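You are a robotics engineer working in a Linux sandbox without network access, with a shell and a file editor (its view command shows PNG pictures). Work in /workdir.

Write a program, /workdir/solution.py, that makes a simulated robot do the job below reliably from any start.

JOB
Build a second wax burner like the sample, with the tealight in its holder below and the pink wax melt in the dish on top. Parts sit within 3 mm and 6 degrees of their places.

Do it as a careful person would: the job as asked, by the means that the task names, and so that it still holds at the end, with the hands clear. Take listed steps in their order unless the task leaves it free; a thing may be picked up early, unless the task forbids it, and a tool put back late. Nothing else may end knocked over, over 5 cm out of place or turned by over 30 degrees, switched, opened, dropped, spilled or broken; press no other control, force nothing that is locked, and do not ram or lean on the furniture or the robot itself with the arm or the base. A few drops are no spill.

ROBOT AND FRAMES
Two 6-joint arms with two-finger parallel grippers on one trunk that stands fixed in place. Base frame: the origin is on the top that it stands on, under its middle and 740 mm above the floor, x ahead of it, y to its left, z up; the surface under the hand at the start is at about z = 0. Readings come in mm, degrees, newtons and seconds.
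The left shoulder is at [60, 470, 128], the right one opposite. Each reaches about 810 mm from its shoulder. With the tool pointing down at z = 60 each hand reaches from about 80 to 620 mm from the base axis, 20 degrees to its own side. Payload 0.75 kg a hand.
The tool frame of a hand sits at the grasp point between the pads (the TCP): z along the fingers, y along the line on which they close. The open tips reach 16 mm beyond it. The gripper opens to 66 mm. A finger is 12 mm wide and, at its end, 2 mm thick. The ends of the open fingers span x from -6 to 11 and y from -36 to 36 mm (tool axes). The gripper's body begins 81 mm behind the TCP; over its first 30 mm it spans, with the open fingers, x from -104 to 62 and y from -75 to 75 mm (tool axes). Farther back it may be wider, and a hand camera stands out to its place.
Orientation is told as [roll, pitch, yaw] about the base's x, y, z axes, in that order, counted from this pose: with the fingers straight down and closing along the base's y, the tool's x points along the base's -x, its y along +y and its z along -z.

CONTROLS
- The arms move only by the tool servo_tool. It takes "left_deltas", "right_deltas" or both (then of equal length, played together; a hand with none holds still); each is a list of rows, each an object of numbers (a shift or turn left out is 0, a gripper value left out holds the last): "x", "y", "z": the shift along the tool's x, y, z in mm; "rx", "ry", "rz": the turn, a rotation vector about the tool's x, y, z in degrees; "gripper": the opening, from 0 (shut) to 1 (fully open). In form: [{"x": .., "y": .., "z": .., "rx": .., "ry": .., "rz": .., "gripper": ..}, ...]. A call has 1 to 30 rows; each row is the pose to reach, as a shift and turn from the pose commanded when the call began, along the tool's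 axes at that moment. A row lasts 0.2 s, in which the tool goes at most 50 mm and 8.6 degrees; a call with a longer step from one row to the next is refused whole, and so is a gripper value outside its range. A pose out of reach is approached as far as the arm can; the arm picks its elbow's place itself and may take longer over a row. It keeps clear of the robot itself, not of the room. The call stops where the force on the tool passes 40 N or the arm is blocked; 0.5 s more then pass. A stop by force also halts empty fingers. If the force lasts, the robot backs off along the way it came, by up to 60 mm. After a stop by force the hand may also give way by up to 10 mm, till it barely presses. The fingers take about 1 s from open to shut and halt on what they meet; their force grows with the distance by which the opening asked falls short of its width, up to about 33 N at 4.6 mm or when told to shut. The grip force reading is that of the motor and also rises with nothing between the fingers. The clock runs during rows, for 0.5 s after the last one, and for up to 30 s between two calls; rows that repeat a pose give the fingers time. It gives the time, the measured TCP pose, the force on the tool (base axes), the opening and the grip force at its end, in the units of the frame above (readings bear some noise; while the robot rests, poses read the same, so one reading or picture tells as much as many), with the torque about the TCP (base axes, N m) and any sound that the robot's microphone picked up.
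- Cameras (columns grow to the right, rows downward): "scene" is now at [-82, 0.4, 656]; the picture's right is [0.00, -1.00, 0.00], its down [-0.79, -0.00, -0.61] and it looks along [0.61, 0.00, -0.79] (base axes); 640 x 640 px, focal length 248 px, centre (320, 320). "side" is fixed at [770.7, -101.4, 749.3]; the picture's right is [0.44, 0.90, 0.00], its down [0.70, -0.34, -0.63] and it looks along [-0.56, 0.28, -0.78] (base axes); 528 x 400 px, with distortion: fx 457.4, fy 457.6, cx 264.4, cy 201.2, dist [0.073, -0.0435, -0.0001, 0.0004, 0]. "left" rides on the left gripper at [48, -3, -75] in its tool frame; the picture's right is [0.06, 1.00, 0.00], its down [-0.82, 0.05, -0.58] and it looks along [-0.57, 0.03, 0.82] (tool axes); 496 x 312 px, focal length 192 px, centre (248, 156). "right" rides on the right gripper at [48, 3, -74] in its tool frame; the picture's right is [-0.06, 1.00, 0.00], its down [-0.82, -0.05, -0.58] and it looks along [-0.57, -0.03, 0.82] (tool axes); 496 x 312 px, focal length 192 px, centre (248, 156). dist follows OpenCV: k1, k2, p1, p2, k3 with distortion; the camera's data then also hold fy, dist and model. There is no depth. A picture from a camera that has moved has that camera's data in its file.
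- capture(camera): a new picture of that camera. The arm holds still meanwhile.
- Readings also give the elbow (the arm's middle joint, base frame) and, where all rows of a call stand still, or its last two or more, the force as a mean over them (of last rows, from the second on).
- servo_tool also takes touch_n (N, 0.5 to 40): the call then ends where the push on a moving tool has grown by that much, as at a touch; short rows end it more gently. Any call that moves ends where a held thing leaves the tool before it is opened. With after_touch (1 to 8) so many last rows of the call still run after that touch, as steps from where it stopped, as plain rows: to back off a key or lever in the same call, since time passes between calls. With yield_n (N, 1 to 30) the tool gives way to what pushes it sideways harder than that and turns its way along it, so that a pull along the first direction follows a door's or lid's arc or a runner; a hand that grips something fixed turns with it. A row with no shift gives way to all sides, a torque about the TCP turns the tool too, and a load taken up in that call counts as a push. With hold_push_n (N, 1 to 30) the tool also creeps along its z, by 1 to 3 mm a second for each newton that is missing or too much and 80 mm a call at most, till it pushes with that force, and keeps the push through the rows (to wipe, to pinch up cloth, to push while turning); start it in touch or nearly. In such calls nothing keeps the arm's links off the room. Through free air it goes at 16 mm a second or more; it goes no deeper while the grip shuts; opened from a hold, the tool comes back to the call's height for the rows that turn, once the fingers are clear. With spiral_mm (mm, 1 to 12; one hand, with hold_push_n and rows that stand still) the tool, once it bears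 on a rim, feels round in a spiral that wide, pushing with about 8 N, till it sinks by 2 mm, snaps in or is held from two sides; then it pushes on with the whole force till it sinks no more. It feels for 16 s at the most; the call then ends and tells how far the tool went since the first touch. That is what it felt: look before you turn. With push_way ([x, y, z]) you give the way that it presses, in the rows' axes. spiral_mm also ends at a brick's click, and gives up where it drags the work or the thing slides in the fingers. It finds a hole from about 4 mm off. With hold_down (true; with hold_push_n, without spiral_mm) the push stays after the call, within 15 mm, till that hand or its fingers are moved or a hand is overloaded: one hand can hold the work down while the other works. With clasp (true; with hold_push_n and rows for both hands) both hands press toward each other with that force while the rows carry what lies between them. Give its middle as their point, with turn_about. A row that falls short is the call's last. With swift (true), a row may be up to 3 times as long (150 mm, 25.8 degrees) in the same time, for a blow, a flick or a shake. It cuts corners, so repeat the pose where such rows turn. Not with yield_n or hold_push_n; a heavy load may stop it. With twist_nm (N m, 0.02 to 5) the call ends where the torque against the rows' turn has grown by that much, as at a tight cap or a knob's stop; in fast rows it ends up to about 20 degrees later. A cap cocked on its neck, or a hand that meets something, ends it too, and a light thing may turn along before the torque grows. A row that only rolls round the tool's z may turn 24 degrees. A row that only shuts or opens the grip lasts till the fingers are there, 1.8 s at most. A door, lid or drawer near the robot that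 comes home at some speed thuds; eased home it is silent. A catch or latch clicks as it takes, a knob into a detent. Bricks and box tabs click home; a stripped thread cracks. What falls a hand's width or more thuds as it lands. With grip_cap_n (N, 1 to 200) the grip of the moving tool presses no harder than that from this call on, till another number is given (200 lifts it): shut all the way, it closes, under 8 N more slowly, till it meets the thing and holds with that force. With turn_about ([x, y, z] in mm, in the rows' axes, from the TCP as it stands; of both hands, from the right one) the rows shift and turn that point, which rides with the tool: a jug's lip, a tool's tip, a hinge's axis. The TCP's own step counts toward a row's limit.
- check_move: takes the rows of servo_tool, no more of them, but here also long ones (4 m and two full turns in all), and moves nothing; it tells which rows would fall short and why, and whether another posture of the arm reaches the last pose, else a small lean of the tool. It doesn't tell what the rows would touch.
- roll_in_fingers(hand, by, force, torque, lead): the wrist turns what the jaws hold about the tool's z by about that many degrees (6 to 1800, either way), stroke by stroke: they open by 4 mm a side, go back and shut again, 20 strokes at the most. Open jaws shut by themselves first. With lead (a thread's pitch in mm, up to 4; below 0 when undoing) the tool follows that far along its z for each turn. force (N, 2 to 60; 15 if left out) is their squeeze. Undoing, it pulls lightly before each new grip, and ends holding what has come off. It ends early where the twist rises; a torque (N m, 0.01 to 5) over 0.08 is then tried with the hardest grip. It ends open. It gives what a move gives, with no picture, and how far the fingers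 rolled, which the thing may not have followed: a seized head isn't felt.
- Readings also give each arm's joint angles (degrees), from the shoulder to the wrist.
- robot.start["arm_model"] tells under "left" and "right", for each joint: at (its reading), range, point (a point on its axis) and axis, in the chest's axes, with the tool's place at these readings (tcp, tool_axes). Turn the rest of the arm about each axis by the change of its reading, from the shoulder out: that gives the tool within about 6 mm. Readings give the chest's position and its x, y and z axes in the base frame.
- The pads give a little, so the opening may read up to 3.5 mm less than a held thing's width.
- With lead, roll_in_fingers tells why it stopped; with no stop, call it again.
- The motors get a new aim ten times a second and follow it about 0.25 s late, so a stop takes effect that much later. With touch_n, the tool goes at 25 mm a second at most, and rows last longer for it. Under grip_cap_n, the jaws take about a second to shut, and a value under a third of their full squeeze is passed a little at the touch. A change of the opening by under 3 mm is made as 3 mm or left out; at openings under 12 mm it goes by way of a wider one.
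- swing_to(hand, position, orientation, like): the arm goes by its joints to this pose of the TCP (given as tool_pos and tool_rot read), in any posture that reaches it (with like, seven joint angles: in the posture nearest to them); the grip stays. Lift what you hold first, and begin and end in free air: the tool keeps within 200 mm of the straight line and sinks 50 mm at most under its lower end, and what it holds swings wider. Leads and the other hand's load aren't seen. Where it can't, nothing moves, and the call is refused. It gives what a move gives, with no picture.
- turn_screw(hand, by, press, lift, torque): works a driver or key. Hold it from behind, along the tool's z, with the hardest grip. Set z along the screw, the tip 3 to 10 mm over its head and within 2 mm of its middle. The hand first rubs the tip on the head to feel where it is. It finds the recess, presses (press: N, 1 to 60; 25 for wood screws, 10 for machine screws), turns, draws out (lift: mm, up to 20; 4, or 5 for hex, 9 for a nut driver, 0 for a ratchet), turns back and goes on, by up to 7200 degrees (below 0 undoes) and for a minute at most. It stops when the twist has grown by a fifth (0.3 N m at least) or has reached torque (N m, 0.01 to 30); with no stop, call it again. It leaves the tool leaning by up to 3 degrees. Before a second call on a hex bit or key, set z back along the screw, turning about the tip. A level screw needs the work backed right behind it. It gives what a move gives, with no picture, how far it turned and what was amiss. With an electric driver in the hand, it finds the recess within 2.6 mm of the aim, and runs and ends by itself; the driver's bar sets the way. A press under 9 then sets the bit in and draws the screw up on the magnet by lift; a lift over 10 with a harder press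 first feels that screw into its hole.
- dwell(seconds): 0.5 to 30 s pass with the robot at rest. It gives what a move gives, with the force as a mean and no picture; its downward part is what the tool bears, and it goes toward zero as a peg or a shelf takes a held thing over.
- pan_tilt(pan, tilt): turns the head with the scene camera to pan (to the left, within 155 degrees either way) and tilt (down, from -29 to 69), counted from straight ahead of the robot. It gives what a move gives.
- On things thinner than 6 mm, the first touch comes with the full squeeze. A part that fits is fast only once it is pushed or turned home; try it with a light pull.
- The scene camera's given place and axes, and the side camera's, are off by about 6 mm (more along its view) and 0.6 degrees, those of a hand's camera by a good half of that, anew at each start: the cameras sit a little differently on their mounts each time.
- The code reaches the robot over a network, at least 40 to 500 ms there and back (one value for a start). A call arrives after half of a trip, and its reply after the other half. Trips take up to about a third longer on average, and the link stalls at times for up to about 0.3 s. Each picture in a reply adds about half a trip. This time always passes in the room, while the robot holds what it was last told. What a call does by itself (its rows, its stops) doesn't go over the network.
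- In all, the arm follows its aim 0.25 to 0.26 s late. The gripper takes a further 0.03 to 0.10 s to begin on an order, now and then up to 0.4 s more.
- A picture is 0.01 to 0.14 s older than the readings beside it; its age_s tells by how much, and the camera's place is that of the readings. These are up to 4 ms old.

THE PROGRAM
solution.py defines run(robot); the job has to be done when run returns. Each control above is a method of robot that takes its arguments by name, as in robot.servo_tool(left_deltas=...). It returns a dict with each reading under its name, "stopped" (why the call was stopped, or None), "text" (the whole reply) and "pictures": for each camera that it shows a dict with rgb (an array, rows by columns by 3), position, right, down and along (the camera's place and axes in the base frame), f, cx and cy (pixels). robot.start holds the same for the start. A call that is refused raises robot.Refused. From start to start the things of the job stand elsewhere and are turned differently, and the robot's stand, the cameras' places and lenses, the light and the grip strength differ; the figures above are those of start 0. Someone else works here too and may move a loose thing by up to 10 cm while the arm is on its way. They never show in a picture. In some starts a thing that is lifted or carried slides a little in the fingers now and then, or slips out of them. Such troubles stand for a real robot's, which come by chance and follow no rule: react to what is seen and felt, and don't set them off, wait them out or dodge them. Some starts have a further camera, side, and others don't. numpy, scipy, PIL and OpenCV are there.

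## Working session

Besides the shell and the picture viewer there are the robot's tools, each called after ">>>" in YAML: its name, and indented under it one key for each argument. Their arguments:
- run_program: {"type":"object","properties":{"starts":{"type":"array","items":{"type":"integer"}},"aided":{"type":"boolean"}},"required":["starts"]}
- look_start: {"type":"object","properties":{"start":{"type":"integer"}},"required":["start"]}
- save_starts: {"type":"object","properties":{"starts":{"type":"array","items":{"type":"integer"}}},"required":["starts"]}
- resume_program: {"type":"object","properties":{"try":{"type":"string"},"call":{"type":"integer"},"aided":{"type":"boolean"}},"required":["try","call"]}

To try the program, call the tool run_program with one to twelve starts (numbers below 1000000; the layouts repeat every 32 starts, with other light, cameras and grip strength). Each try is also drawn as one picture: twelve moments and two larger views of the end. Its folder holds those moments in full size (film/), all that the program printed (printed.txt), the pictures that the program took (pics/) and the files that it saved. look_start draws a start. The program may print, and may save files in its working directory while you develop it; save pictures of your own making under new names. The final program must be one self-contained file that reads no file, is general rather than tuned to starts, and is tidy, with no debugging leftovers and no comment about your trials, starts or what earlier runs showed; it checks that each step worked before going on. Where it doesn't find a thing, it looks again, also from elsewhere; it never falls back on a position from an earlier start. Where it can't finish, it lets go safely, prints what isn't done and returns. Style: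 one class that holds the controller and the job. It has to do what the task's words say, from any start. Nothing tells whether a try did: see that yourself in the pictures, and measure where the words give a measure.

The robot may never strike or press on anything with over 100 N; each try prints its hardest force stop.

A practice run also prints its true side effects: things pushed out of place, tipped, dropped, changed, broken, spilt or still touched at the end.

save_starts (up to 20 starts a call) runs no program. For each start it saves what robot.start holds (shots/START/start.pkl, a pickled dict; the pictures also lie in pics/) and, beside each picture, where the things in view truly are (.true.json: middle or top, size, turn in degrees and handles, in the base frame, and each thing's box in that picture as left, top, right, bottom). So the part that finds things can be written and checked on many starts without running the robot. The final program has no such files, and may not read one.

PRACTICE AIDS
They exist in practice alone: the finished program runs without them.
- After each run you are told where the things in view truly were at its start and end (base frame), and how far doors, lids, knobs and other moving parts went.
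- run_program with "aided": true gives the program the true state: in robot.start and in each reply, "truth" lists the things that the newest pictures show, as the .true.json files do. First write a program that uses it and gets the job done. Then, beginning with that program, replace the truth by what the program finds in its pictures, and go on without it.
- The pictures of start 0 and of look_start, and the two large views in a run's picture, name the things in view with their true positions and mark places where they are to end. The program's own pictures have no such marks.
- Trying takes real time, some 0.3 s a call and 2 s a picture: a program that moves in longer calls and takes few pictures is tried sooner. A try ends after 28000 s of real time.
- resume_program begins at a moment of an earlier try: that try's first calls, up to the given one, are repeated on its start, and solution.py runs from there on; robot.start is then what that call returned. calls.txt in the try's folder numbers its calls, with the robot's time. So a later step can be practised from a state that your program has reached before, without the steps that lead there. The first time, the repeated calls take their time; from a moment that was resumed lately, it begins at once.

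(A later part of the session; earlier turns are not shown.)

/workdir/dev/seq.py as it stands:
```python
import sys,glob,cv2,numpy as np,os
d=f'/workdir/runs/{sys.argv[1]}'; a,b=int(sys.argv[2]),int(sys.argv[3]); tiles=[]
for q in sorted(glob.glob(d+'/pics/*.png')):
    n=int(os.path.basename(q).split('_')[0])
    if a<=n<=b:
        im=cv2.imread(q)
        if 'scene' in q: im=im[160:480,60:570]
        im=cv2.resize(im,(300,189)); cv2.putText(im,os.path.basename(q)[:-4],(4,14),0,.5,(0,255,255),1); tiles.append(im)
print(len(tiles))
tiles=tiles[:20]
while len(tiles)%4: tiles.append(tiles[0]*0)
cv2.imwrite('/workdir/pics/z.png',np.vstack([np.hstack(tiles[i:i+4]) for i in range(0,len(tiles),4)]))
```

>>> run_program:
  starts: [221,199,211,219,222,192,196,200,204,208,213,217]
  aided: false

```text
start 221: the program ran to its end; ended at 502 s after 262 calls; force stops 0; side effects: none; picture: runs/033_start221/film.png
truly, at the start (base frame, mm): burner base middle [347.0, 170.0, 18.0], turned 90.0 degrees; brass leg middle [420.0, 282.0, 65.0], turned 90.0 degrees; brass leg middle [370.0, 282.0, 65.0], turned 90.0 degrees; brass leg middle [320.0, 282.0, 65.0], turned 90.0 degrees; tealight holder middle [521.0, -1.0, 9.0], turned -88.0 degrees; white tealight middle [508.0, -92.0, 16.0], turned -104.0 degrees; burner ring middle [350.0, 28.0, 23.0], turned 90.0 degrees; melt dish middle [284.0, -84.0, 22.0], turned 160.0 degrees; pink wax melt middle [375.0, -141.0, 14.0], turned -133.0 degrees; sample burner middle [345.0, 398.0, 70.0], turned 90.0 degrees; teal kit board middle [385.0, 170.0, 15.0], turned 90.0 degrees
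truly, at the end (base frame, mm): burner base middle [347.0, 170.0, 18.0], turned 90.0 degrees; brass leg middle [369.0, 206.0, 67.0], turned 60.0 degrees; brass leg middle [368.0, 133.0, 67.0], turned 74.0 degrees; brass leg middle [305.0, 170.0, 67.0], turned 75.0 degrees; tealight holder middle [347.0, 170.0, 31.0], turned -87.0 degrees; white tealight middle [347.0, 170.0, 38.0], turned -42.0 degrees; burner ring middle [347.0, 170.0, 112.0], turned 90.0 degrees; melt dish middle [348.0, 170.0, 118.0], turned -170.0 degrees; pink wax melt middle [348.0, 170.0, 118.0], turned -30.0 degrees; sample burner middle [345.0, 398.0, 70.0], turned 90.0 degrees; purple t-shirt middle [334.0, -502.0, 33.0], its own corners (two of the hem, then the upper outer ends) [[361.0, -458.0, 35.0], [370.0, -481.0, 1.0], [328.0, -542.0, 1.0], [310.0, -385.0, 11.0]], the middle of its top edge [272.0, -495.0, 2.0], 18% lying open; teal kit board middle [385.0, 170.0, 15.0], turned 90.0 degrees; red tape gun middle [196.0, 729.0, 29.0], turned 100.0 degrees
The burner is built.

start 199: the program ran to its end; ended at 446 s after 233 calls; force stops 0; side effects: none; picture: runs/033_start199/film.png
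truly, at the start (base frame, mm): burner base middle [206.0, 50.0, 18.0], turned -90.0 degrees; brass leg middle [133.0, -62.0, 65.0], turned -90.0 degrees; brass leg middle [183.0, -62.0, 65.0], turned -90.0 degrees; brass leg middle [233.0, -62.0, 65.0], turned -90.0 degrees; tealight holder middle [106.0, 108.0, 18.0], turned -90.0 degrees; white tealight middle [102.0, 190.0, 21.0], turned -90.0 degrees; burner ring middle [203.0, 192.0, 23.0], turned -90.0 degrees; melt dish middle [256.0, 347.0, 22.0], turned -16.0 degrees; pink wax melt middle [35.0, 204.0, 9.0], turned 159.0 degrees; red tape gun middle [354.0, -529.0, 29.0], turned -80.0 degrees; brown shipping carton left top flap middle [220.0, -660.0, 9.0], turned to 0.0 degrees (shut 90.0, open 0.0); brown shipping carton front top flap middle [224.0, -695.0, 2.0], turned to 0.0 degrees (shut 90.0, open 0.0); sample burner middle [208.0, -178.0, 70.0], turned -90.0 degrees; brown shipping carton left wall middle [130.0, -660.0, 9.0], turned to 2.0 degrees (shut 90.0, open 0.0); carton leaflet middle [619.0, -780.0, 133.0], turned -90.0 degrees; brown shipping carton middle [130.0, -695.0, 2.0], turned -90.0 degrees
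truly, at the end (base frame, mm): burner base middle [207.0, 51.0, 18.0], turned -90.0 degrees; brass leg middle [186.0, 15.0, 67.0], turned -104.0 degrees; brass leg middle [186.0, 87.0, 67.0], turned -74.0 degrees; brass leg middle [249.0, 51.0, 67.0], turned 163.0 degrees; tealight holder middle [207.0, 52.0, 31.0], turned -109.0 degrees; white tealight middle [207.0, 52.0, 38.0], turned -135.0 degrees; burner ring middle [207.0, 51.0, 112.0], turned -90.0 degrees; melt dish middle [207.0, 51.0, 118.0], turned -61.0 degrees; pink wax melt middle [207.0, 52.0, 118.0], turned -120.0 degrees; red tape gun middle [354.0, -529.0, 29.0], turned -80.0 degrees; purple t-shirt middle [215.0, 702.0, 33.0], its own corners (two of the hem, then the upper outer ends) [[189.0, 658.0, 35.0], [180.0, 681.0, 1.0], [222.0, 742.0, 1.0], [240.0, 585.0, 11.0]], the middle of its top edge [278.0, 695.0, 2.0], 18% lying open; brown shipping carton left top flap middle [220.0, -660.0, 9.0], turned to 0.0 degrees (shut 90.0, open 0.0); sample burner middle [208.0, -178.0, 70.0], turned -90.0 degrees; brown shipping carton front top flap middle [224.0, -695.0, 2.0], turned to 0.0 degrees (shut 90.0, open 0.0); brown shipping carton left wall middle [130.0, -660.0, 9.0], turned to 2.0 degrees (shut 90.0, open 0.0); brown shipping carton middle [130.0, -695.0, 2.0], turned -90.0 degrees
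truly, parts that move: brown shipping carton left top flap turns from 90 (shut) to 0 (open) degrees: 0 at the start, 0 to 0 on the way, 0 at the end; brown shipping carton front top flap turns from 90 (shut) to 0 (open) degrees: 0 at the start, 0 to 0 on the way, 0 at the end; brown shipping carton left wall turns from 90 (shut) to 0 (open) degrees: 2 at the start, 2 to 2 on the way, 2 at the end
Trouble: the holder lies otherwise than was thought
The burner is built.

start 211: the program ran to its end; ended at 379 s after 222 calls; force stops 0; side effects: none; picture: runs/033_start211/film.png
truly, at the start (base frame, mm): burner base middle [214.0, 110.0, 18.0], turned -91.0 degrees; brass leg middle [140.0, -2.0, 65.0], turned -91.0 degrees; brass leg middle [190.0, -2.0, 65.0], turned -91.0 degrees; brass leg middle [240.0, -3.0, 65.0], turned -91.0 degrees; tealight holder middle [36.0, -95.0, 9.0], turned -112.0 degrees; white tealight middle [79.0, 284.0, 21.0], turned -119.0 degrees; burner ring middle [212.0, 252.0, 23.0], turned -91.0 degrees; melt dish middle [259.0, 378.0, 22.0], turned -109.0 degrees; pink wax melt middle [184.0, 379.0, 18.0], turned 56.0 degrees; red tape gun middle [354.0, -479.0, 29.0], turned -80.0 degrees; brown shipping carton left top flap middle [220.0, -610.0, 9.0], turned to 0.0 degrees (shut 90.0, open 0.0); brown shipping carton front top flap middle [224.0, -645.0, 2.0], turned to 0.0 degrees (shut 90.0, open 0.0); brown shipping carton left wall middle [130.0, -610.0, 9.0], turned to 2.0 degrees (shut 90.0, open 0.0); carton leaflet middle [619.0, -730.0, 133.0], turned -90.0 degrees; tealight box middle [350.0, -820.0, 18.0], turned -87.0 degrees; sample burner middle [214.0, -118.0, 70.0], turned -91.0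 degrees
truly, at the end (base frame, mm): burner base middle [214.0, 110.0, 18.0], turned -91.0 degrees; brass leg middle [193.0, 74.0, 67.0], turned -75.0 degrees; brass leg middle [194.0, 146.0, 67.0], turned -106.0 degrees; brass leg middle [256.0, 109.0, 67.0], turned -106.0 degrees; tealight holder middle [214.0, 110.0, 31.0], turned 130.0 degrees; white tealight middle [214.0, 110.0, 38.0], turned -105.0 degrees; burner ring middle [214.0, 109.0, 112.0], turned -92.0 degrees; melt dish middle [215.0, 109.0, 118.0], turned -139.0 degrees; pink wax melt middle [214.0, 110.0, 118.0], turned 28.0 degrees; red tape gun middle [354.0, -479.0, 29.0], turned -80.0 degrees; brown shipping carton left top flap middle [220.0, -610.0, 9.0], turned to 0.0 degrees (shut 90.0, open 0.0); brown shipping carton front top flap middle [224.0, -645.0, 2.0], turned to 0.0 degrees (shut 90.0, open 0.0); brown shipping carton left wall middle [130.0, -610.0, 9.0], turned to 2.0 degrees (shut 90.0, open 0.0); purple t-shirt middle [215.0, 752.0, 33.0], its own corners (two of the hem, then the upper outer ends) [[189.0, 708.0, 35.0], [180.0, 731.0, 1.0], [222.0, 792.0, 1.0], [240.0, 635.0, 11.0]], the middle of its top edge [278.0, 745.0, 2.0], 18% lying open; sample burner middle [214.0, -118.0, 70.0], turned -91.0 degrees; brown shipping carton left bottom flap middle [40.0, -610.0, 9.0], turned to 0.0 degrees (shut 90.0, open 0.0)
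truly, parts that move: brown shipping carton left top flap turns from 90 (shut) to 0 (open) degrees: 0 at the start, 0 to 0 on the way, 0 at the end; brown shipping carton front top flap turns from 90 (shut) to 0 (open) degrees: 0 at the start, 0 to 0 on the way, 0 at the end; brown shipping carton left wall turns from 90 (shut) to 0 (open) degrees: 2 at the start, 2 to 2 on the way, 2 at the end; brown shipping carton left bottom flap turns from 90 (shut) to 0 (open) degrees: 0 at the start, 0 to 0 on the way, 0 at the end
The burner is built.

start 219: the program ran to its end; ended at 420 s after 224 calls; force stops 0; side effects: none; picture: runs/033_start219/film.png
truly, at the start (base frame, mm): burner base middle [210.0, 9.0, 18.0], turned -92.0 degrees; brass leg middle [134.0, -101.0, 65.0], turned -92.0 degrees; brass leg middle [184.0, -103.0, 65.0], turned -92.0 degrees; brass leg middle [234.0, -104.0, 65.0], turned -92.0 degrees; tealight holder middle [112.0, 70.0, 18.0], turned -92.0 degrees; white tealight middle [92.0, -116.0, 21.0], turned 79.0 degrees; burner ring middle [211.0, 151.0, 23.0], turned -92.0 degrees; melt dish middle [227.0, 287.0, 22.0], turned 81.0 degrees; pink wax melt middle [91.0, 166.0, 18.0], turned 110.0 degrees; teal kit board middle [172.0, 10.0, 15.0], turned -92.0 degrees; sample burner middle [206.0, -219.0, 70.0], turned -92.0 degrees
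truly, at the end (base frame, mm): burner base middle [210.0, 9.0, 18.0], turned -92.0 degrees; brass leg middle [188.0, -27.0, 67.0], turned -106.0 degrees; brass leg middle [190.0, 46.0, 67.0], turned -107.0 degrees; brass leg middle [253.0, 8.0, 67.0], turned -62.0 degrees; tealight holder middle [211.0, 9.0, 31.0], turned -62.0 degrees; white tealight middle [211.0, 10.0, 38.0], turned 107.0 degrees; burner ring middle [210.0, 10.0, 112.0], turned -92.0 degrees; melt dish middle [211.0, 10.0, 118.0], turned 126.0 degrees; pink wax melt middle [210.0, 11.0, 118.0], turned 118.0 degrees; red tape gun middle [354.0, -529.0, 29.0], turned -80.0 degrees; brown shipping carton left top flap middle [220.0, -660.0, 9.0], turned to 0.0 degrees (shut 90.0, open 0.0); sample burner middle [206.0, -219.0, 70.0], turned -92.0 degrees; purple t-shirt middle [215.0, 702.0, 33.0], its own corners (two of the hem, then the upper outer ends) [[189.0, 658.0, 35.0], [180.0, 681.0, 1.0], [222.0, 742.0, 1.0], [239.0, 585.0, 11.0]], the middle of its top edge [278.0, 696.0, 2.0], 18% lying open; brown shipping carton front top flap middle [224.0, -695.0, 2.0], turned to 0.0 degrees (shut 90.0, open 0.0); brown shipping carton left wall middle [130.0, -660.0, 9.0], turned to 2.0 degrees (shut 90.0, open 0.0); brown shipping carton middle [130.0, -695.0, 2.0], turned -90.0 degrees
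truly, parts that move: brown shipping carton left top flap turns from 90 (shut) to 0 (open) degrees: 0 at the start, 0 to 0 on the way, 0 at the end; brown shipping carton front top flap turns from 90 (shut) to 0 (open) degrees: 0 at the start, 0 to 0 on the way, 0 at the end; brown shipping carton left wall turns from 90 (shut) to 0 (open) degrees: 2 at the start, 2 to 2 on the way, 2 at the end; brown shipping carton left bottom flap turns from 90 (shut) to 0 (open) degrees: 0 at the start, 0 to 0 on the way, 0 at the end
The burner is built.

start 222: the program ran to its end; ended at 408 s after 192 calls; force stops 0; side effects: none; picture: runs/033_start222/film.png
truly, at the start (base frame, mm): burner base middle [203.0, 30.0, 18.0], turned -90.0 degrees; brass leg middle [130.0, -82.0, 65.0], turned -90.0 degrees; brass leg middle [180.0, -82.0, 65.0], turned -90.0 degrees; brass leg middle [230.0, -82.0, 65.0], turned -90.0 degrees; tealight holder middle [103.0, 88.0, 18.0], turned -90.0 degrees; white tealight middle [29.0, 247.0, 12.0], turned -29.0 degrees; burner ring middle [200.0, 172.0, 23.0], turned -90.0 degrees; melt dish middle [303.0, 289.0, 13.0], turned 12.0 degrees; pink wax melt middle [107.0, 223.0, 18.0], turned -113.0 degrees; teal kit board middle [165.0, 30.0, 15.0], turned -90.0 degrees; sample burner middle [205.0, -198.0, 70.0], turned -90.0 degrees; purple t-shirt middle [215.0, 702.0, 33.0], its own corners (two of the hem, then the upper outer ends) [[189.0, 658.0, 35.0], [180.0, 681.0, 1.0], [222.0, 742.0, 1.0], [240.0, 585.0, 11.0]], the middle of its top edge [278.0, 695.0, 2.0], 18% lying open
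truly, at the end (base frame, mm): burner base middle [203.0, 30.0, 18.0], turned -89.0 degrees; brass leg middle [182.0, -7.0, 67.0], turned -103.0 degrees; brass leg middle [181.0, 66.0, 67.0], turned -106.0 degrees; brass leg middle [245.0, 30.0, 67.0], turned 45.0 degrees; tealight holder middle [202.0, 30.0, 31.0], turned -59.0 degrees; white tealight middle [-15.0, 320.0, 12.0], turned -29.0 degrees; burner ring middle [200.0, 172.0, 23.0], turned -90.0 degrees; melt dish middle [296.0, 265.0, 13.0], turned 9.0 degrees; pink wax melt middle [107.0, 223.0, 18.0], turned -113.0 degrees; red tape gun middle [354.0, -529.0, 29.0], turned -80.0 degrees; brown shipping carton left top flap middle [220.0, -660.0, 9.0], turned to 0.0 degrees (shut 90.0, open 0.0); brown shipping carton front top flap middle [224.0, -695.0, 2.0], turned to 0.0 degrees (shut 90.0, open 0.0); purple t-shirt middle [215.0, 702.0, 33.0], its own corners (two of the hem, then the upper outer ends) [[189.0, 658.0, 35.0], [180.0, 681.0, 1.0], [222.0, 742.0, 1.0], [240.0, 585.0, 11.0]], the middle of its top edge [278.0, 695.0, 2.0], 18% lying open; brown shipping carton left wall middle [130.0, -660.0, 9.0], turned to 2.0 degrees (shut 90.0, open 0.0); sample burner middle [205.0, -198.0, 70.0], turned -90.0 degrees; brown shipping carton middle [130.0, -695.0, 2.0], turned -90.0 degrees
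truly, parts that move: brown shipping carton left top flap turns from 90 (shut) to 0 (open) degrees: 0 at the start, 0 to 0 on the way, 0 at the end; brown shipping carton left wall turns from 90 (shut) to 0 (open) degrees: 2 at the start, 2 to 2 on the way, 2 at the end; brown shipping carton left bottom flap turns from 90 (shut) to 0 (open) degrees: 0 at the start, 0 to 0 on the way, 0 at the end; brown shipping carton front top flap turns from 90 (shut) to 0 (open) degrees: 0 at the start, 0 to 0 on the way, 0 at the end
Trouble: the tealight is not where it was
Trouble: the tealight lies otherwise than was thought
Trouble: the tealight lies otherwise than was thought
Trouble: the tealight lies otherwise than was thought
Trouble: the tealight lies otherwise than was thought
Trouble: the fingers missed the tealight
Trouble: the fingers missed the tealight
Trouble: the tealight lies otherwise than was thought
Trouble: the tealight lies otherwise than was thought
Trouble: the tealight lies otherwise than was thought
Trouble: the tealight lies otherwise than was thought
Not done: tealight, ring, dish, melt

start 192: the program ran to its end; ended at 454 s after 251 calls; force stops 0; side effects: none; picture: runs/033_start192/film.png
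truly, at the start (base frame, mm): burner base middle [368.0, 184.0, 18.0], turned 86.0 degrees; brass leg middle [448.0, 291.0, 65.0], turned 86.0 degrees; brass leg middle [398.0, 294.0, 65.0], turned 86.0 degrees; brass leg middle [348.0, 297.0, 65.0], turned 86.0 degrees; tealight holder middle [465.0, 120.0, 18.0], turned 86.0 degrees; white tealight middle [377.0, -91.0, 21.0], turned 53.0 degrees; burner ring middle [363.0, 42.0, 23.0], turned 86.0 degrees; melt dish middle [251.0, -108.0, 13.0], turned -75.0 degrees; pink wax melt middle [452.0, -67.0, 18.0], turned -41.0 degrees; sample burner middle [380.0, 412.0, 70.0], turned 86.0 degrees; teal kit board middle [406.0, 182.0, 15.0], turned 86.0 degrees
truly, at the end (base frame, mm): burner base middle [369.0, 183.0, 18.0], turned 86.0 degrees; brass leg middle [393.0, 218.0, 67.0], turned 41.0 degrees; brass leg middle [388.0, 146.0, 67.0], turned 71.0 degrees; brass leg middle [328.0, 186.0, 67.0], turned 72.0 degrees; tealight holder middle [369.0, 183.0, 31.0], turned 86.0 degrees; white tealight middle [369.0, 183.0, 38.0], turned 69.0 degrees; burner ring middle [370.0, 183.0, 112.0], turned 86.0 degrees; melt dish middle [369.0, 184.0, 118.0], turned -56.0 degrees; pink wax melt middle [370.0, 183.0, 118.0], turned 56.0 degrees; sample burner middle [380.0, 412.0, 70.0], turned 86.0 degrees; purple t-shirt middle [334.0, -502.0, 33.0], its own corners (two of the hem, then the upper outer ends) [[361.0, -458.0, 35.0], [370.0, -481.0, 1.0], [328.0, -542.0, 1.0], [310.0, -385.0, 11.0]], the middle of its top edge [272.0, -495.0, 2.0], 18% lying open; teal kit board middle [406.0, 182.0, 15.0], turned 86.0 degrees; red tape gun middle [196.0, 729.0, 29.0], turned 100.0 degrees
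The burner is built.

start 196: the program ran to its end; ended at 451 s after 231 calls; force stops 0; side effects: none; picture: runs/033_start196/film.png
truly, at the start (base frame, mm): burner base middle [369.0, 185.0, 18.0], turned 87.0 degrees; brass leg middle [448.0, 293.0, 65.0], turned 87.0 degrees; brass leg middle [398.0, 295.0, 65.0], turned 87.0 degrees; brass leg middle [348.0, 298.0, 65.0], turned 87.0 degrees; tealight holder middle [466.0, 122.0, 18.0], turned 87.0 degrees; white tealight middle [518.0, 27.0, 17.0], turned 77.0 degrees; burner ring middle [365.0, 43.0, 23.0], turned 87.0 degrees; melt dish middle [300.0, -134.0, 18.0], turned 76.0 degrees; pink wax melt middle [245.0, 23.0, 9.0], turned -97.0 degrees; sample burner middle [379.0, 412.0, 70.0], turned 87.0 degrees; teal kit board middle [407.0, 183.0, 15.0], turned 87.0 degrees
truly, at the end (base frame, mm): burner base middle [369.0, 185.0, 18.0], turned 87.0 degrees; brass leg middle [393.0, 220.0, 67.0], turned 56.0 degrees; brass leg middle [389.0, 147.0, 67.0], turned 72.0 degrees; brass leg middle [328.0, 187.0, 67.0], turned 73.0 degrees; tealight holder middle [370.0, 184.0, 31.0], turned 87.0 degrees; white tealight middle [370.0, 184.0, 38.0], turned 104.0 degrees; burner ring middle [370.0, 185.0, 112.0], turned 87.0 degrees; melt dish middle [369.0, 185.0, 118.0], turned 136.0 degrees; pink wax melt middle [370.0, 184.0, 118.0], turned -63.0 degrees; sample burner middle [379.0, 412.0, 70.0], turned 87.0 degrees; purple t-shirt middle [335.0, -502.0, 33.0], its own corners (two of the hem, then the upper outer ends) [[361.0, -458.0, 35.0], [370.0, -481.0, 1.0], [328.0, -542.0, 1.0], [310.0, -385.0, 11.0]], the middle of its top edge [272.0, -495.0, 2.0], 18%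 lying open; teal kit board middle [407.0, 183.0, 15.0], turned 87.0 degrees; red tape gun middle [196.0, 729.0, 29.0], turned 100.0 degrees
The burner is built.

start 200: the program ran to its end; ended at 465 s after 272 calls; force stops 0; side effects: none; picture: runs/033_start200/film.png
truly, at the start (base frame, mm): burner base middle [387.0, 193.0, 18.0], turned 84.0 degrees; brass leg middle [470.0, 297.0, 65.0], turned 84.0 degrees; brass leg middle [421.0, 302.0, 65.0], turned 84.0 degrees; brass leg middle [371.0, 307.0, 65.0], turned 84.0 degrees; tealight holder middle [480.0, 125.0, 18.0], turned 84.0 degrees; white tealight middle [279.0, -39.0, 16.0], turned -24.0 degrees; burner ring middle [376.0, 51.0, 23.0], turned 84.0 degrees; melt dish middle [521.0, -62.0, 18.0], turned 80.0 degrees; pink wax melt middle [347.0, -101.0, 18.0], turned -172.0 degrees; sample burner middle [407.0, 420.0, 70.0], turned 84.0 degrees; teal kit board middle [424.0, 189.0, 15.0], turned 84.0 degrees
truly, at the end (base frame, mm): burner base middle [387.0, 193.0, 18.0], turned 84.0 degrees; brass leg middle [412.0, 227.0, 67.0], turned 99.0 degrees; brass leg middle [405.0, 154.0, 67.0], turned 70.0 degrees; brass leg middle [345.0, 197.0, 67.0], turned 77.0 degrees; tealight holder middle [387.0, 193.0, 31.0], turned 84.0 degrees; white tealight middle [386.0, 193.0, 38.0], turned -53.0 degrees; burner ring middle [387.0, 193.0, 112.0], turned 85.0 degrees; melt dish middle [387.0, 193.0, 118.0], turned 169.0 degrees; pink wax melt middle [387.0, 193.0, 118.0], turned -95.0 degrees; sample burner middle [407.0, 420.0, 70.0], turned 84.0 degrees; purple t-shirt middle [335.0, -502.0, 33.0], its own corners (two of the hem, then the upper outer ends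) [[361.0, -458.0, 35.0], [370.0, -481.0, 1.0], [328.0, -542.0, 1.0], [310.0, -385.0, 11.0]], the middle of its top edge [272.0, -495.0, 2.0], 18% lying open; teal kit board middle [425.0, 189.0, 15.0], turned 84.0 degrees; red tape gun middle [196.0, 729.0, 29.0], turned 100.0 degrees
Trouble: the melt slipped out of the fingers
The burner is built.

start 204: the program ran to its end; ended at 428 s after 258 calls; force stops 0; side effects: none; picture: runs/033_start204/film.png
truly, at the start (base frame, mm): burner base middle [378.0, 189.0, 18.0], turned 89.0 degrees; brass leg middle [453.0, 300.0, 65.0], turned 89.0 degrees; brass leg middle [403.0, 300.0, 65.0], turned 89.0 degrees; brass leg middle [353.0, 301.0, 65.0], turned 89.0 degrees; tealight holder middle [477.0, 129.0, 18.0], turned 89.0 degrees; white tealight middle [446.0, -126.0, 17.0], turned 147.0 degrees; burner ring middle [379.0, 47.0, 23.0], turned 89.0 degrees; melt dish middle [493.0, -31.0, 22.0], turned -158.0 degrees; pink wax melt middle [248.0, 3.0, 9.0], turned 6.0 degrees; sample burner middle [380.0, 417.0, 70.0], turned 89.0 degrees; teal kit board middle [416.0, 188.0, 15.0], turned 89.0 degrees
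truly, at the end (base frame, mm): burner base middle [378.0, 189.0, 18.0], turned 89.0 degrees; brass leg middle [400.0, 225.0, 67.0], turned 43.0 degrees; brass leg middle [399.0, 152.0, 67.0], turned 74.0 degrees; brass leg middle [337.0, 190.0, 67.0], turned 75.0 degrees; tealight holder middle [378.0, 190.0, 31.0], turned 74.0 degrees; white tealight middle [377.0, 189.0, 38.0], turned 174.0 degrees; burner ring middle [379.0, 189.0, 112.0], turned 89.0 degrees; melt dish middle [379.0, 189.0, 118.0], turned -109.0 degrees; pink wax melt middle [379.0, 189.0, 118.0], turned 29.0 degrees; sample burner middle [380.0, 417.0, 70.0], turned 89.0 degrees; purple t-shirt middle [334.0, -502.0, 33.0], its own corners (two of the hem, then the upper outer ends) [[361.0, -458.0, 35.0], [370.0, -481.0, 1.0], [328.0, -542.0, 1.0], [310.0, -385.0, 11.0]], the middle of its top edge [272.0, -495.0, 2.0], 18% lying open; teal kit board middle [416.0, 188.0, 15.0], turned 89.0 degrees; red tape gun middle [196.0, 729.0, 29.0], turned 100.0 degrees
The burner is built.

start 208: the program ran to its end; ended at 558 s after 253 calls; force stops 0; side effects: none; picture: runs/033_start208/film.png
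truly, at the start (base frame, mm): burner base middle [358.0, 233.0, 18.0], turned 95.0 degrees; brass leg middle [420.0, 351.0, 65.0], turned 95.0 degrees; brass leg middle [370.0, 347.0, 65.0], turned 95.0 degrees; brass leg middle [320.0, 342.0, 65.0], turned 95.0 degrees; tealight holder middle [481.0, 361.0, 18.0], turned -146.0 degrees; white tealight middle [425.0, -124.0, 12.0], turned -137.0 degrees; burner ring middle [374.0, 92.0, 23.0], turned 95.0 degrees; melt dish middle [271.0, -123.0, 13.0], turned 167.0 degrees; pink wax melt middle [495.0, -14.0, 18.0], turned 13.0 degrees; purple t-shirt middle [335.0, -502.0, 33.0], its own corners (two of the hem, then the upper outer ends) [[361.0, -458.0, 35.0], [370.0, -481.0, 1.0], [328.0, -542.0, 1.0], [310.0, -385.0, 11.0]], the middle of its top edge [272.0, -495.0, 2.0], 18% lying open; sample burner middle [334.0, 460.0, 70.0], turned 95.0 degrees; teal kit board middle [396.0, 237.0, 15.0], turned 95.0 degrees
truly, at the end (base frame, mm): burner base middle [358.0, 233.0, 18.0], turned 95.0 degrees; brass leg middle [376.0, 271.0, 67.0], turned 81.0 degrees; brass leg middle [382.0, 199.0, 67.0], turned 80.0 degrees; brass leg middle [316.0, 229.0, 67.0], turned 66.0 degrees; tealight holder middle [358.0, 234.0, 31.0], turned -147.0 degrees; white tealight middle [357.0, 234.0, 38.0], turned -90.0 degrees; burner ring middle [358.0, 234.0, 112.0], turned 95.0 degrees; melt dish middle [357.0, 234.0, 118.0], turned -164.0 degrees; pink wax melt middle [358.0, 234.0, 118.0], turned 96.0 degrees; sample burner middle [334.0, 460.0, 70.0], turned 95.0 degrees; purple t-shirt middle [335.0, -502.0, 33.0], its own corners (two of the hem, then the upper outer ends) [[361.0, -458.0, 35.0], [370.0, -481.0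, 1.0], [328.0, -542.0, 1.0], [310.0, -385.0, 11.0]], the middle of its top edge [272.0, -495.0, 2.0], 18% lying open; teal kit board middle [396.0, 237.0, 15.0], turned 95.0 degrees; red tape gun middle [196.0, 729.0, 29.0], turned 100.0 degrees
Trouble: the dish slipped out of the fingers
The burner is built.

start 213: the program ran to its end; ended at 637 s after 273 calls; force stops 0; side effects: none; picture: runs/033_start213/film.png
truly, at the start (base frame, mm): burner base middle [352.0, 182.0, 18.0], turned 89.0 degrees; brass leg middle [426.0, 293.0, 65.0], turned 89.0 degrees; brass leg middle [376.0, 293.0, 65.0], turned 89.0 degrees; brass leg middle [326.0, 294.0, 65.0], turned 89.0 degrees; tealight holder middle [505.0, 14.0, 15.0], turned 71.0 degrees; white tealight middle [513.0, 305.0, 16.0], turned 43.0 degrees; burner ring middle [353.0, 40.0, 23.0], turned 89.0 degrees; melt dish middle [366.0, -129.0, 20.0], turned -2.0 degrees; pink wax melt middle [457.0, -148.0, 9.0], turned -148.0 degrees; sample burner middle [352.0, 410.0, 70.0], turned 89.0 degrees; teal kit board middle [390.0, 181.0, 15.0], turned 89.0 degrees
truly, at the end (base frame, mm): burner base middle [352.0, 181.0, 18.0], turned 89.0 degrees; brass leg middle [374.0, 217.0, 67.0], turned 53.0 degrees; brass leg middle [373.0, 145.0, 67.0], turned 68.0 degrees; brass leg middle [310.0, 182.0, 67.0], turned 74.0 degrees; tealight holder middle [352.0, 181.0, 31.0], turned 74.0 degrees; white tealight middle [352.0, 180.0, 38.0], turned -4.0 degrees; burner ring middle [352.0, 181.0, 112.0], turned 89.0 degrees; melt dish middle [352.0, 182.0, 118.0], turned 73.0 degrees; pink wax melt middle [354.0, 180.0, 127.0], turned -146.0 degrees; sample burner middle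 [352.0, 410.0, 70.0], turned 89.0 degrees; purple t-shirt middle [334.0, -502.0, 33.0], its own corners (two of the hem, then the upper outer ends) [[361.0, -458.0, 35.0], [370.0, -481.0, 1.0], [328.0, -542.0, 1.0], [310.0, -385.0, 11.0]], the middle of its top edge [272.0, -495.0, 2.0], 18% lying open; teal kit board middle [390.0, 181.0, 15.0], turned 89.0 degrees; red tape gun middle [196.0, 729.0, 29.0], turned 100.0 degrees
Trouble: the holder lies otherwise than was thought
Trouble: the melt slipped out of the fingers
Trouble: the melt lies otherwise than was thought
Trouble: the melt lies otherwise than was thought
Not done: melt

start 217: the program ran to its end; ended at 482 s after 253 calls; force stops 0; side effects: none; picture: runs/033_start217/film.png
truly, at the start (base frame, mm): burner base middle [373.0, 212.0, 18.0], turned 82.0 degrees; brass leg middle [462.0, 313.0, 65.0], turned 82.0 degrees; brass leg middle [412.0, 320.0, 65.0], turned 82.0 degrees; brass leg middle [363.0, 327.0, 65.0], turned 82.0 degrees; tealight holder middle [518.0, 317.0, 18.0], turned 2.0 degrees; white tealight middle [502.0, 37.0, 18.0], turned 164.0 degrees; burner ring middle [356.0, 71.0, 23.0], turned 82.0 degrees; melt dish middle [286.0, -72.0, 22.0], turned 153.0 degrees; pink wax melt middle [480.0, -27.0, 18.0], turned -7.0 degrees; sample burner middle [404.0, 438.0, 70.0], turned 82.0 degrees; teal kit board middle [411.0, 207.0, 15.0], turned 82.0 degrees
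truly, at the end (base frame, mm): burner base middle [374.0, 213.0, 18.0], turned 82.0 degrees; brass leg middle [400.0, 246.0, 67.0], turned 97.0 degrees; brass leg middle [389.0, 174.0, 67.0], turned 67.0 degrees; brass leg middle [332.0, 219.0, 67.0], turned 67.0 degrees; tealight holder middle [373.0, 213.0, 31.0], turned 3.0 degrees; white tealight middle [373.0, 213.0, 38.0], turned -65.0 degrees; burner ring middle [373.0, 213.0, 112.0], turned 81.0 degrees; melt dish middle [373.0, 213.0, 118.0], turned 153.0 degrees; pink wax melt middle [372.0, 213.0, 118.0], turned 51.0 degrees; sample burner middle [404.0, 438.0, 70.0], turned 82.0 degrees; purple t-shirt middle [334.0, -502.0, 33.0], its own corners (two of the hem, then the upper outer ends) [[361.0, -458.0, 35.0], [370.0, -481.0, 1.0], [328.0, -542.0, 1.0], [310.0, -385.0, 11.0]], the middle of its top edge [272.0, -495.0, 2.0], 18% lying open; teal kit board middle [411.0, 207.0, 15.0], turned 82.0 degrees; red tape gun middle [196.0, 729.0, 29.0], turned 100.0 degrees
Trouble: the melt lies otherwise than was thought
The burner is built.
```

```bash
cd /workdir && ls runs/033_start222/pics/*.png | xargs -n1 basename | tr '\n' ' '; python dev/seq.py 033_start222 38 110
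```

```text
000_left.png 000_right.png 000_scene.png 000_side.png 007_scene.png 011_left.png 013_left.png 014_left.png 017_left.png 019_left.png 023_left.png 025_left.png 029_left.png 032_left.png 035_left.png 038_left.png 044_left.png 047_left.png 050_left.png 054_left.png 058_left.png 061_left.png 065_left.png 067_left.png 072_left.png 076_left.png 080_left.png 084_left.png 087_left.png 090_left.png 092_left.png 100_left.png 102_left.png 106_left.png 108_left.png 115_left.png 118_left.png 122_left.png 125_left.png 129_left.png 135_right.png 137_right.png 138_right.png 141_right.png 143_right.png 147_right.png 151_right.png 154_right.png 159_right.png 161_right.png 166_right.png 169_right.png 171_right.png 174_right.png 177_right.png 180_right.png 184_right.png 188_right.png 190_right.png 192_right.png 198_right.png 200_right.png 203_right.png 207_right.png 210_right.png 212_right.png 216_right.png 221_right.png 223_right.png 228_right.png 20
```

View /workdir/pics/z.png

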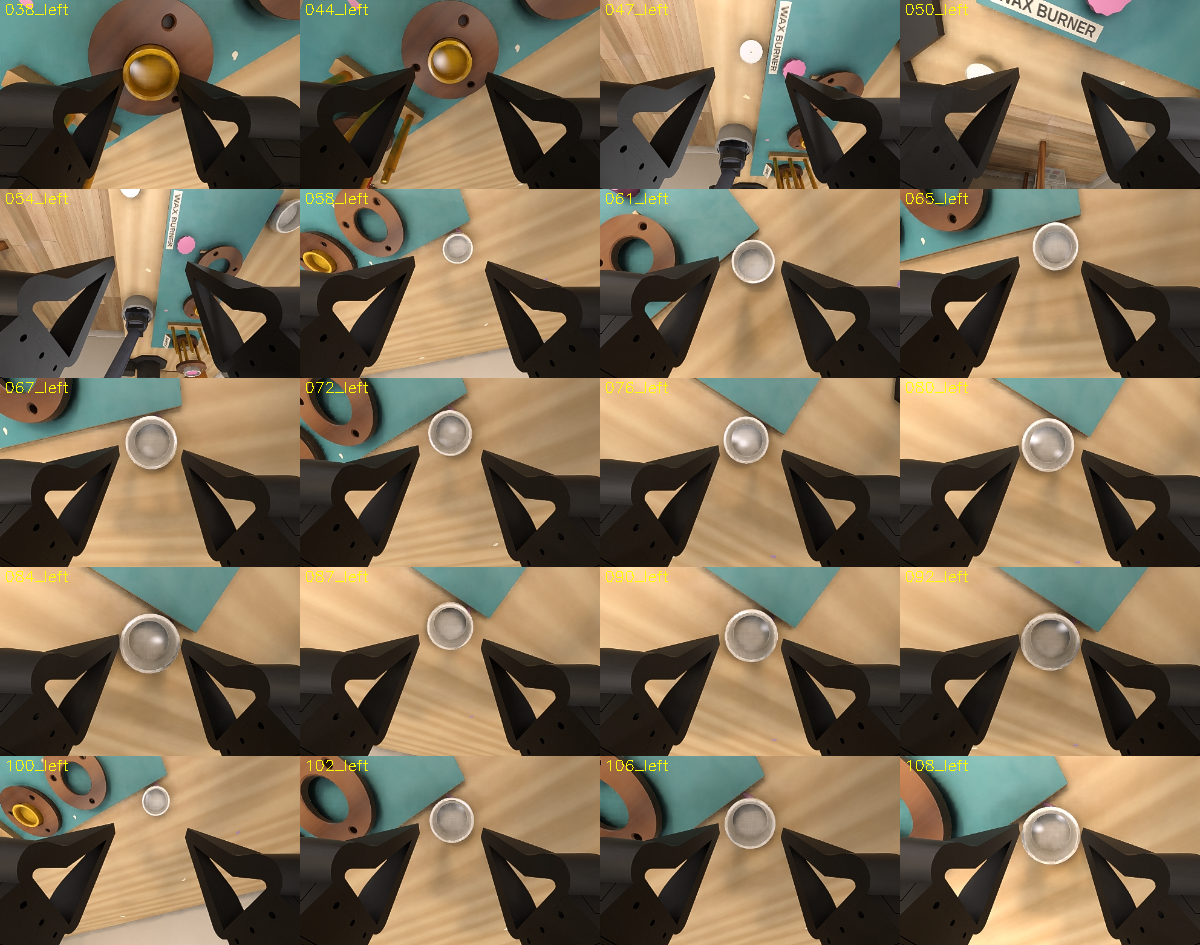

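View /workdir/runs/033_start222/film.png

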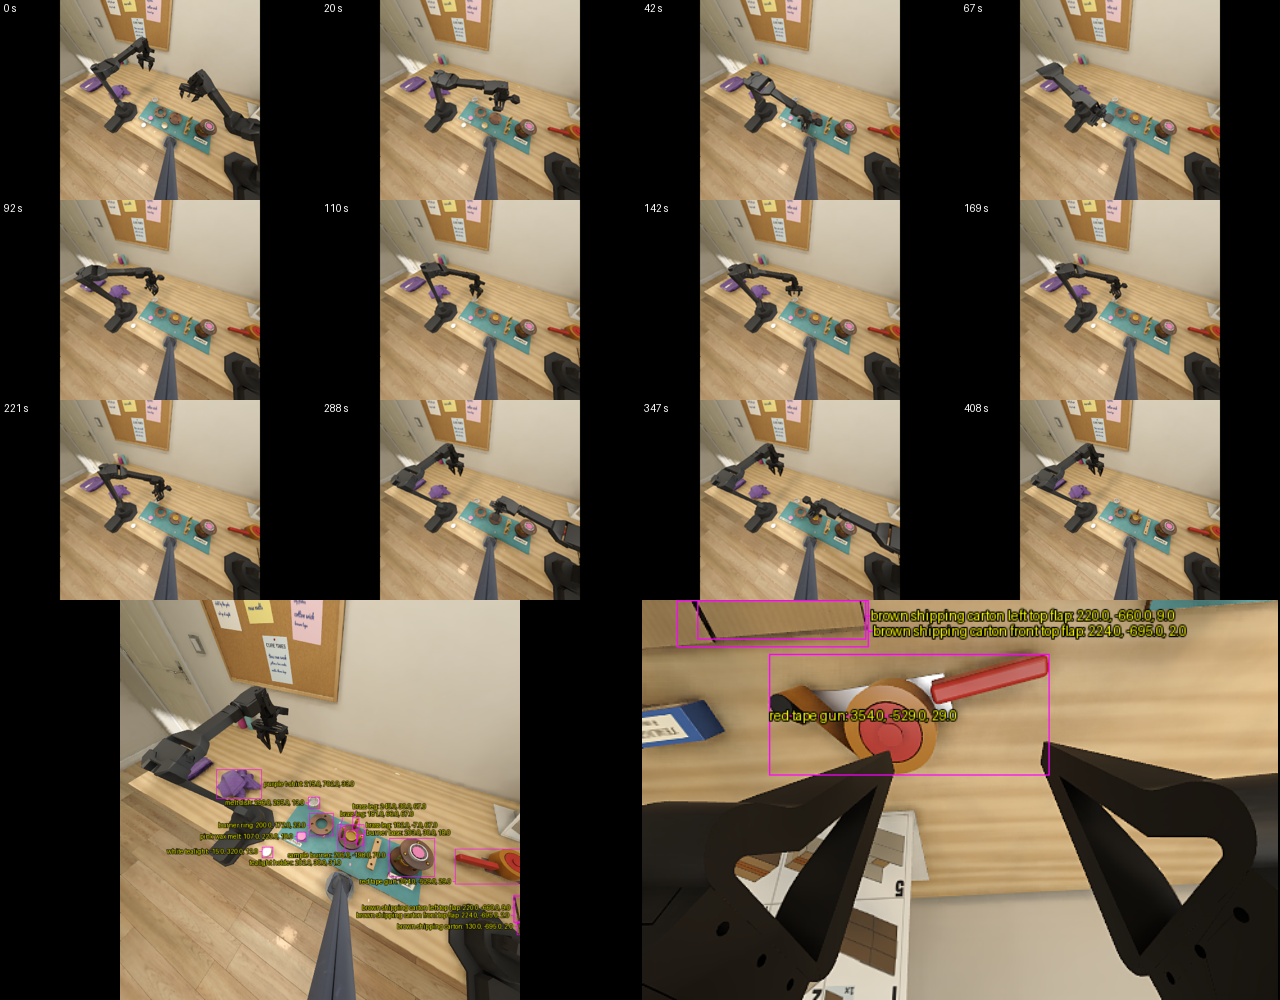

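>>> save_starts:
  starts: [222,213]

```text
shots/222: start.pkl, pics/000_scene.true.json, pics/000_right.true.json, pics/000_left.true.json, pics/000_side.true.json
shots/213: start.pkl, pics/000_scene.true.json, pics/000_right.true.json, pics/000_left.true.json, pics/000_side.true.json
```

```bash
cd /workdir && ls runs/033_start213/pics/*.png | xargs -n1 basename | tr '\n' ' ' | tail -c 500; python dev/seq.py 033_start213 268 400
```

```text
ng 191_left.png 193_left.png 199_left.png 201_left.png 206_right.png 210_right.png 214_right.png 217_right.png 219_right.png 223_right.png 226_right.png 231_right.png 236_left.png 240_left.png 242_left.png 245_left.png 247_left.png 252_left.png 254_left.png 259_left.png 263_right.png 266_right.png 268_right.png 271_right.png 273_right.png 278_right.png 280_right.png 285_right.png 291_left.png 293_left.png 295_left.png 298_left.png 303_left.png 306_left.png 308_left.png 310_left.png 315_left.png 15
```

View /workdir/pics/z.png

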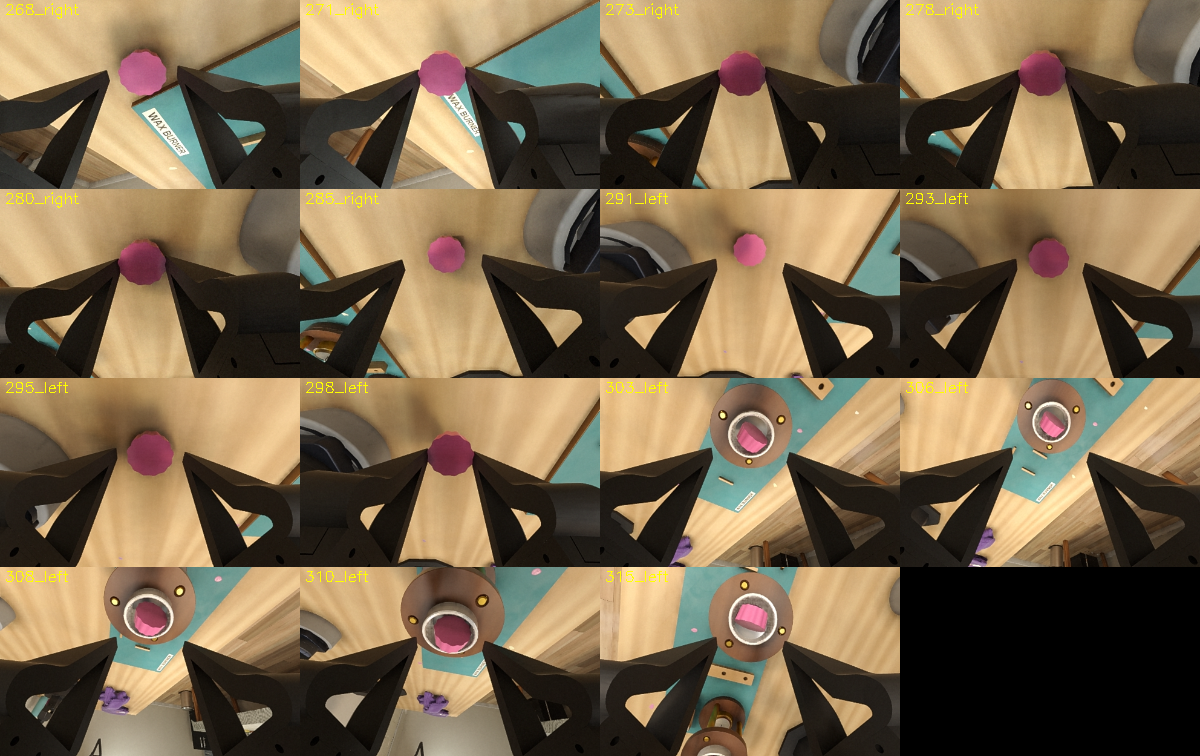

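```bash
cd /workdir && for r in runs/0*; do if [ -f $r/log.txt ]; then f=$r/log.txt; else f=$r/printed.txt; fi; [ -f $f ] || continue; grep -q INJECT $f && continue; grep -h "slipped out" $f | grep -v '|' | sed -E "s/.*the ([a-z]+).* slipped.*/\1 $(basename $r)/"; done | awk '{a[$1]=a[$1]" "$2; n[$1]++} END{for(k in a) print k,n[k],a[k]}'; ls runs | wc -l; sed -n '/^MELT/,/^$/p;/^DISH/,/^$/p' src/a_shapes.py | head -40
```

```text
melt 7  013_start5 021_start64 023_start113 023_start113 023_start121 033_start200 033_start213
dish 7  012_start12 012_start2 016_start24 018_start54 021_start61 031_start178 033_start208
tealight 1  022_start107
leg 4  016_start20 017_start2 023_start117 026_start135
ring 4  017_start31 018_start54 023_start123 023_start123
holder 4  011_start1 011_start2 018_start47 023_start121
180
DISH = shape(
    [hoop(28.9, 25.9, WHITE, 70), hoop(25.6, 25.9, WHITE, 50, -1)],
    [(0, 25.5, 0, 4), (22, 25.5, 4, 10), (25, 29, 10, 26)], tint='white', face=(0, 28))
MELT = shape(
MELT = shape(
    [scallop(19.25, 18), scallop(16.75, 0, 0.2)],
    [scallop(19.25, 18), scallop(16.75, 0, 0.2)],
    [(0, 16.6, 0, 12), (0, 19.2, 12, 18)], spin=9, tint='pink', face=(0, 17), pitch=30)
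    [(0, 16.6, 0, 12), (0, 19.2, 12, 18)], spin=9, tint='pink', face=(0, 17), pitch=30)
```

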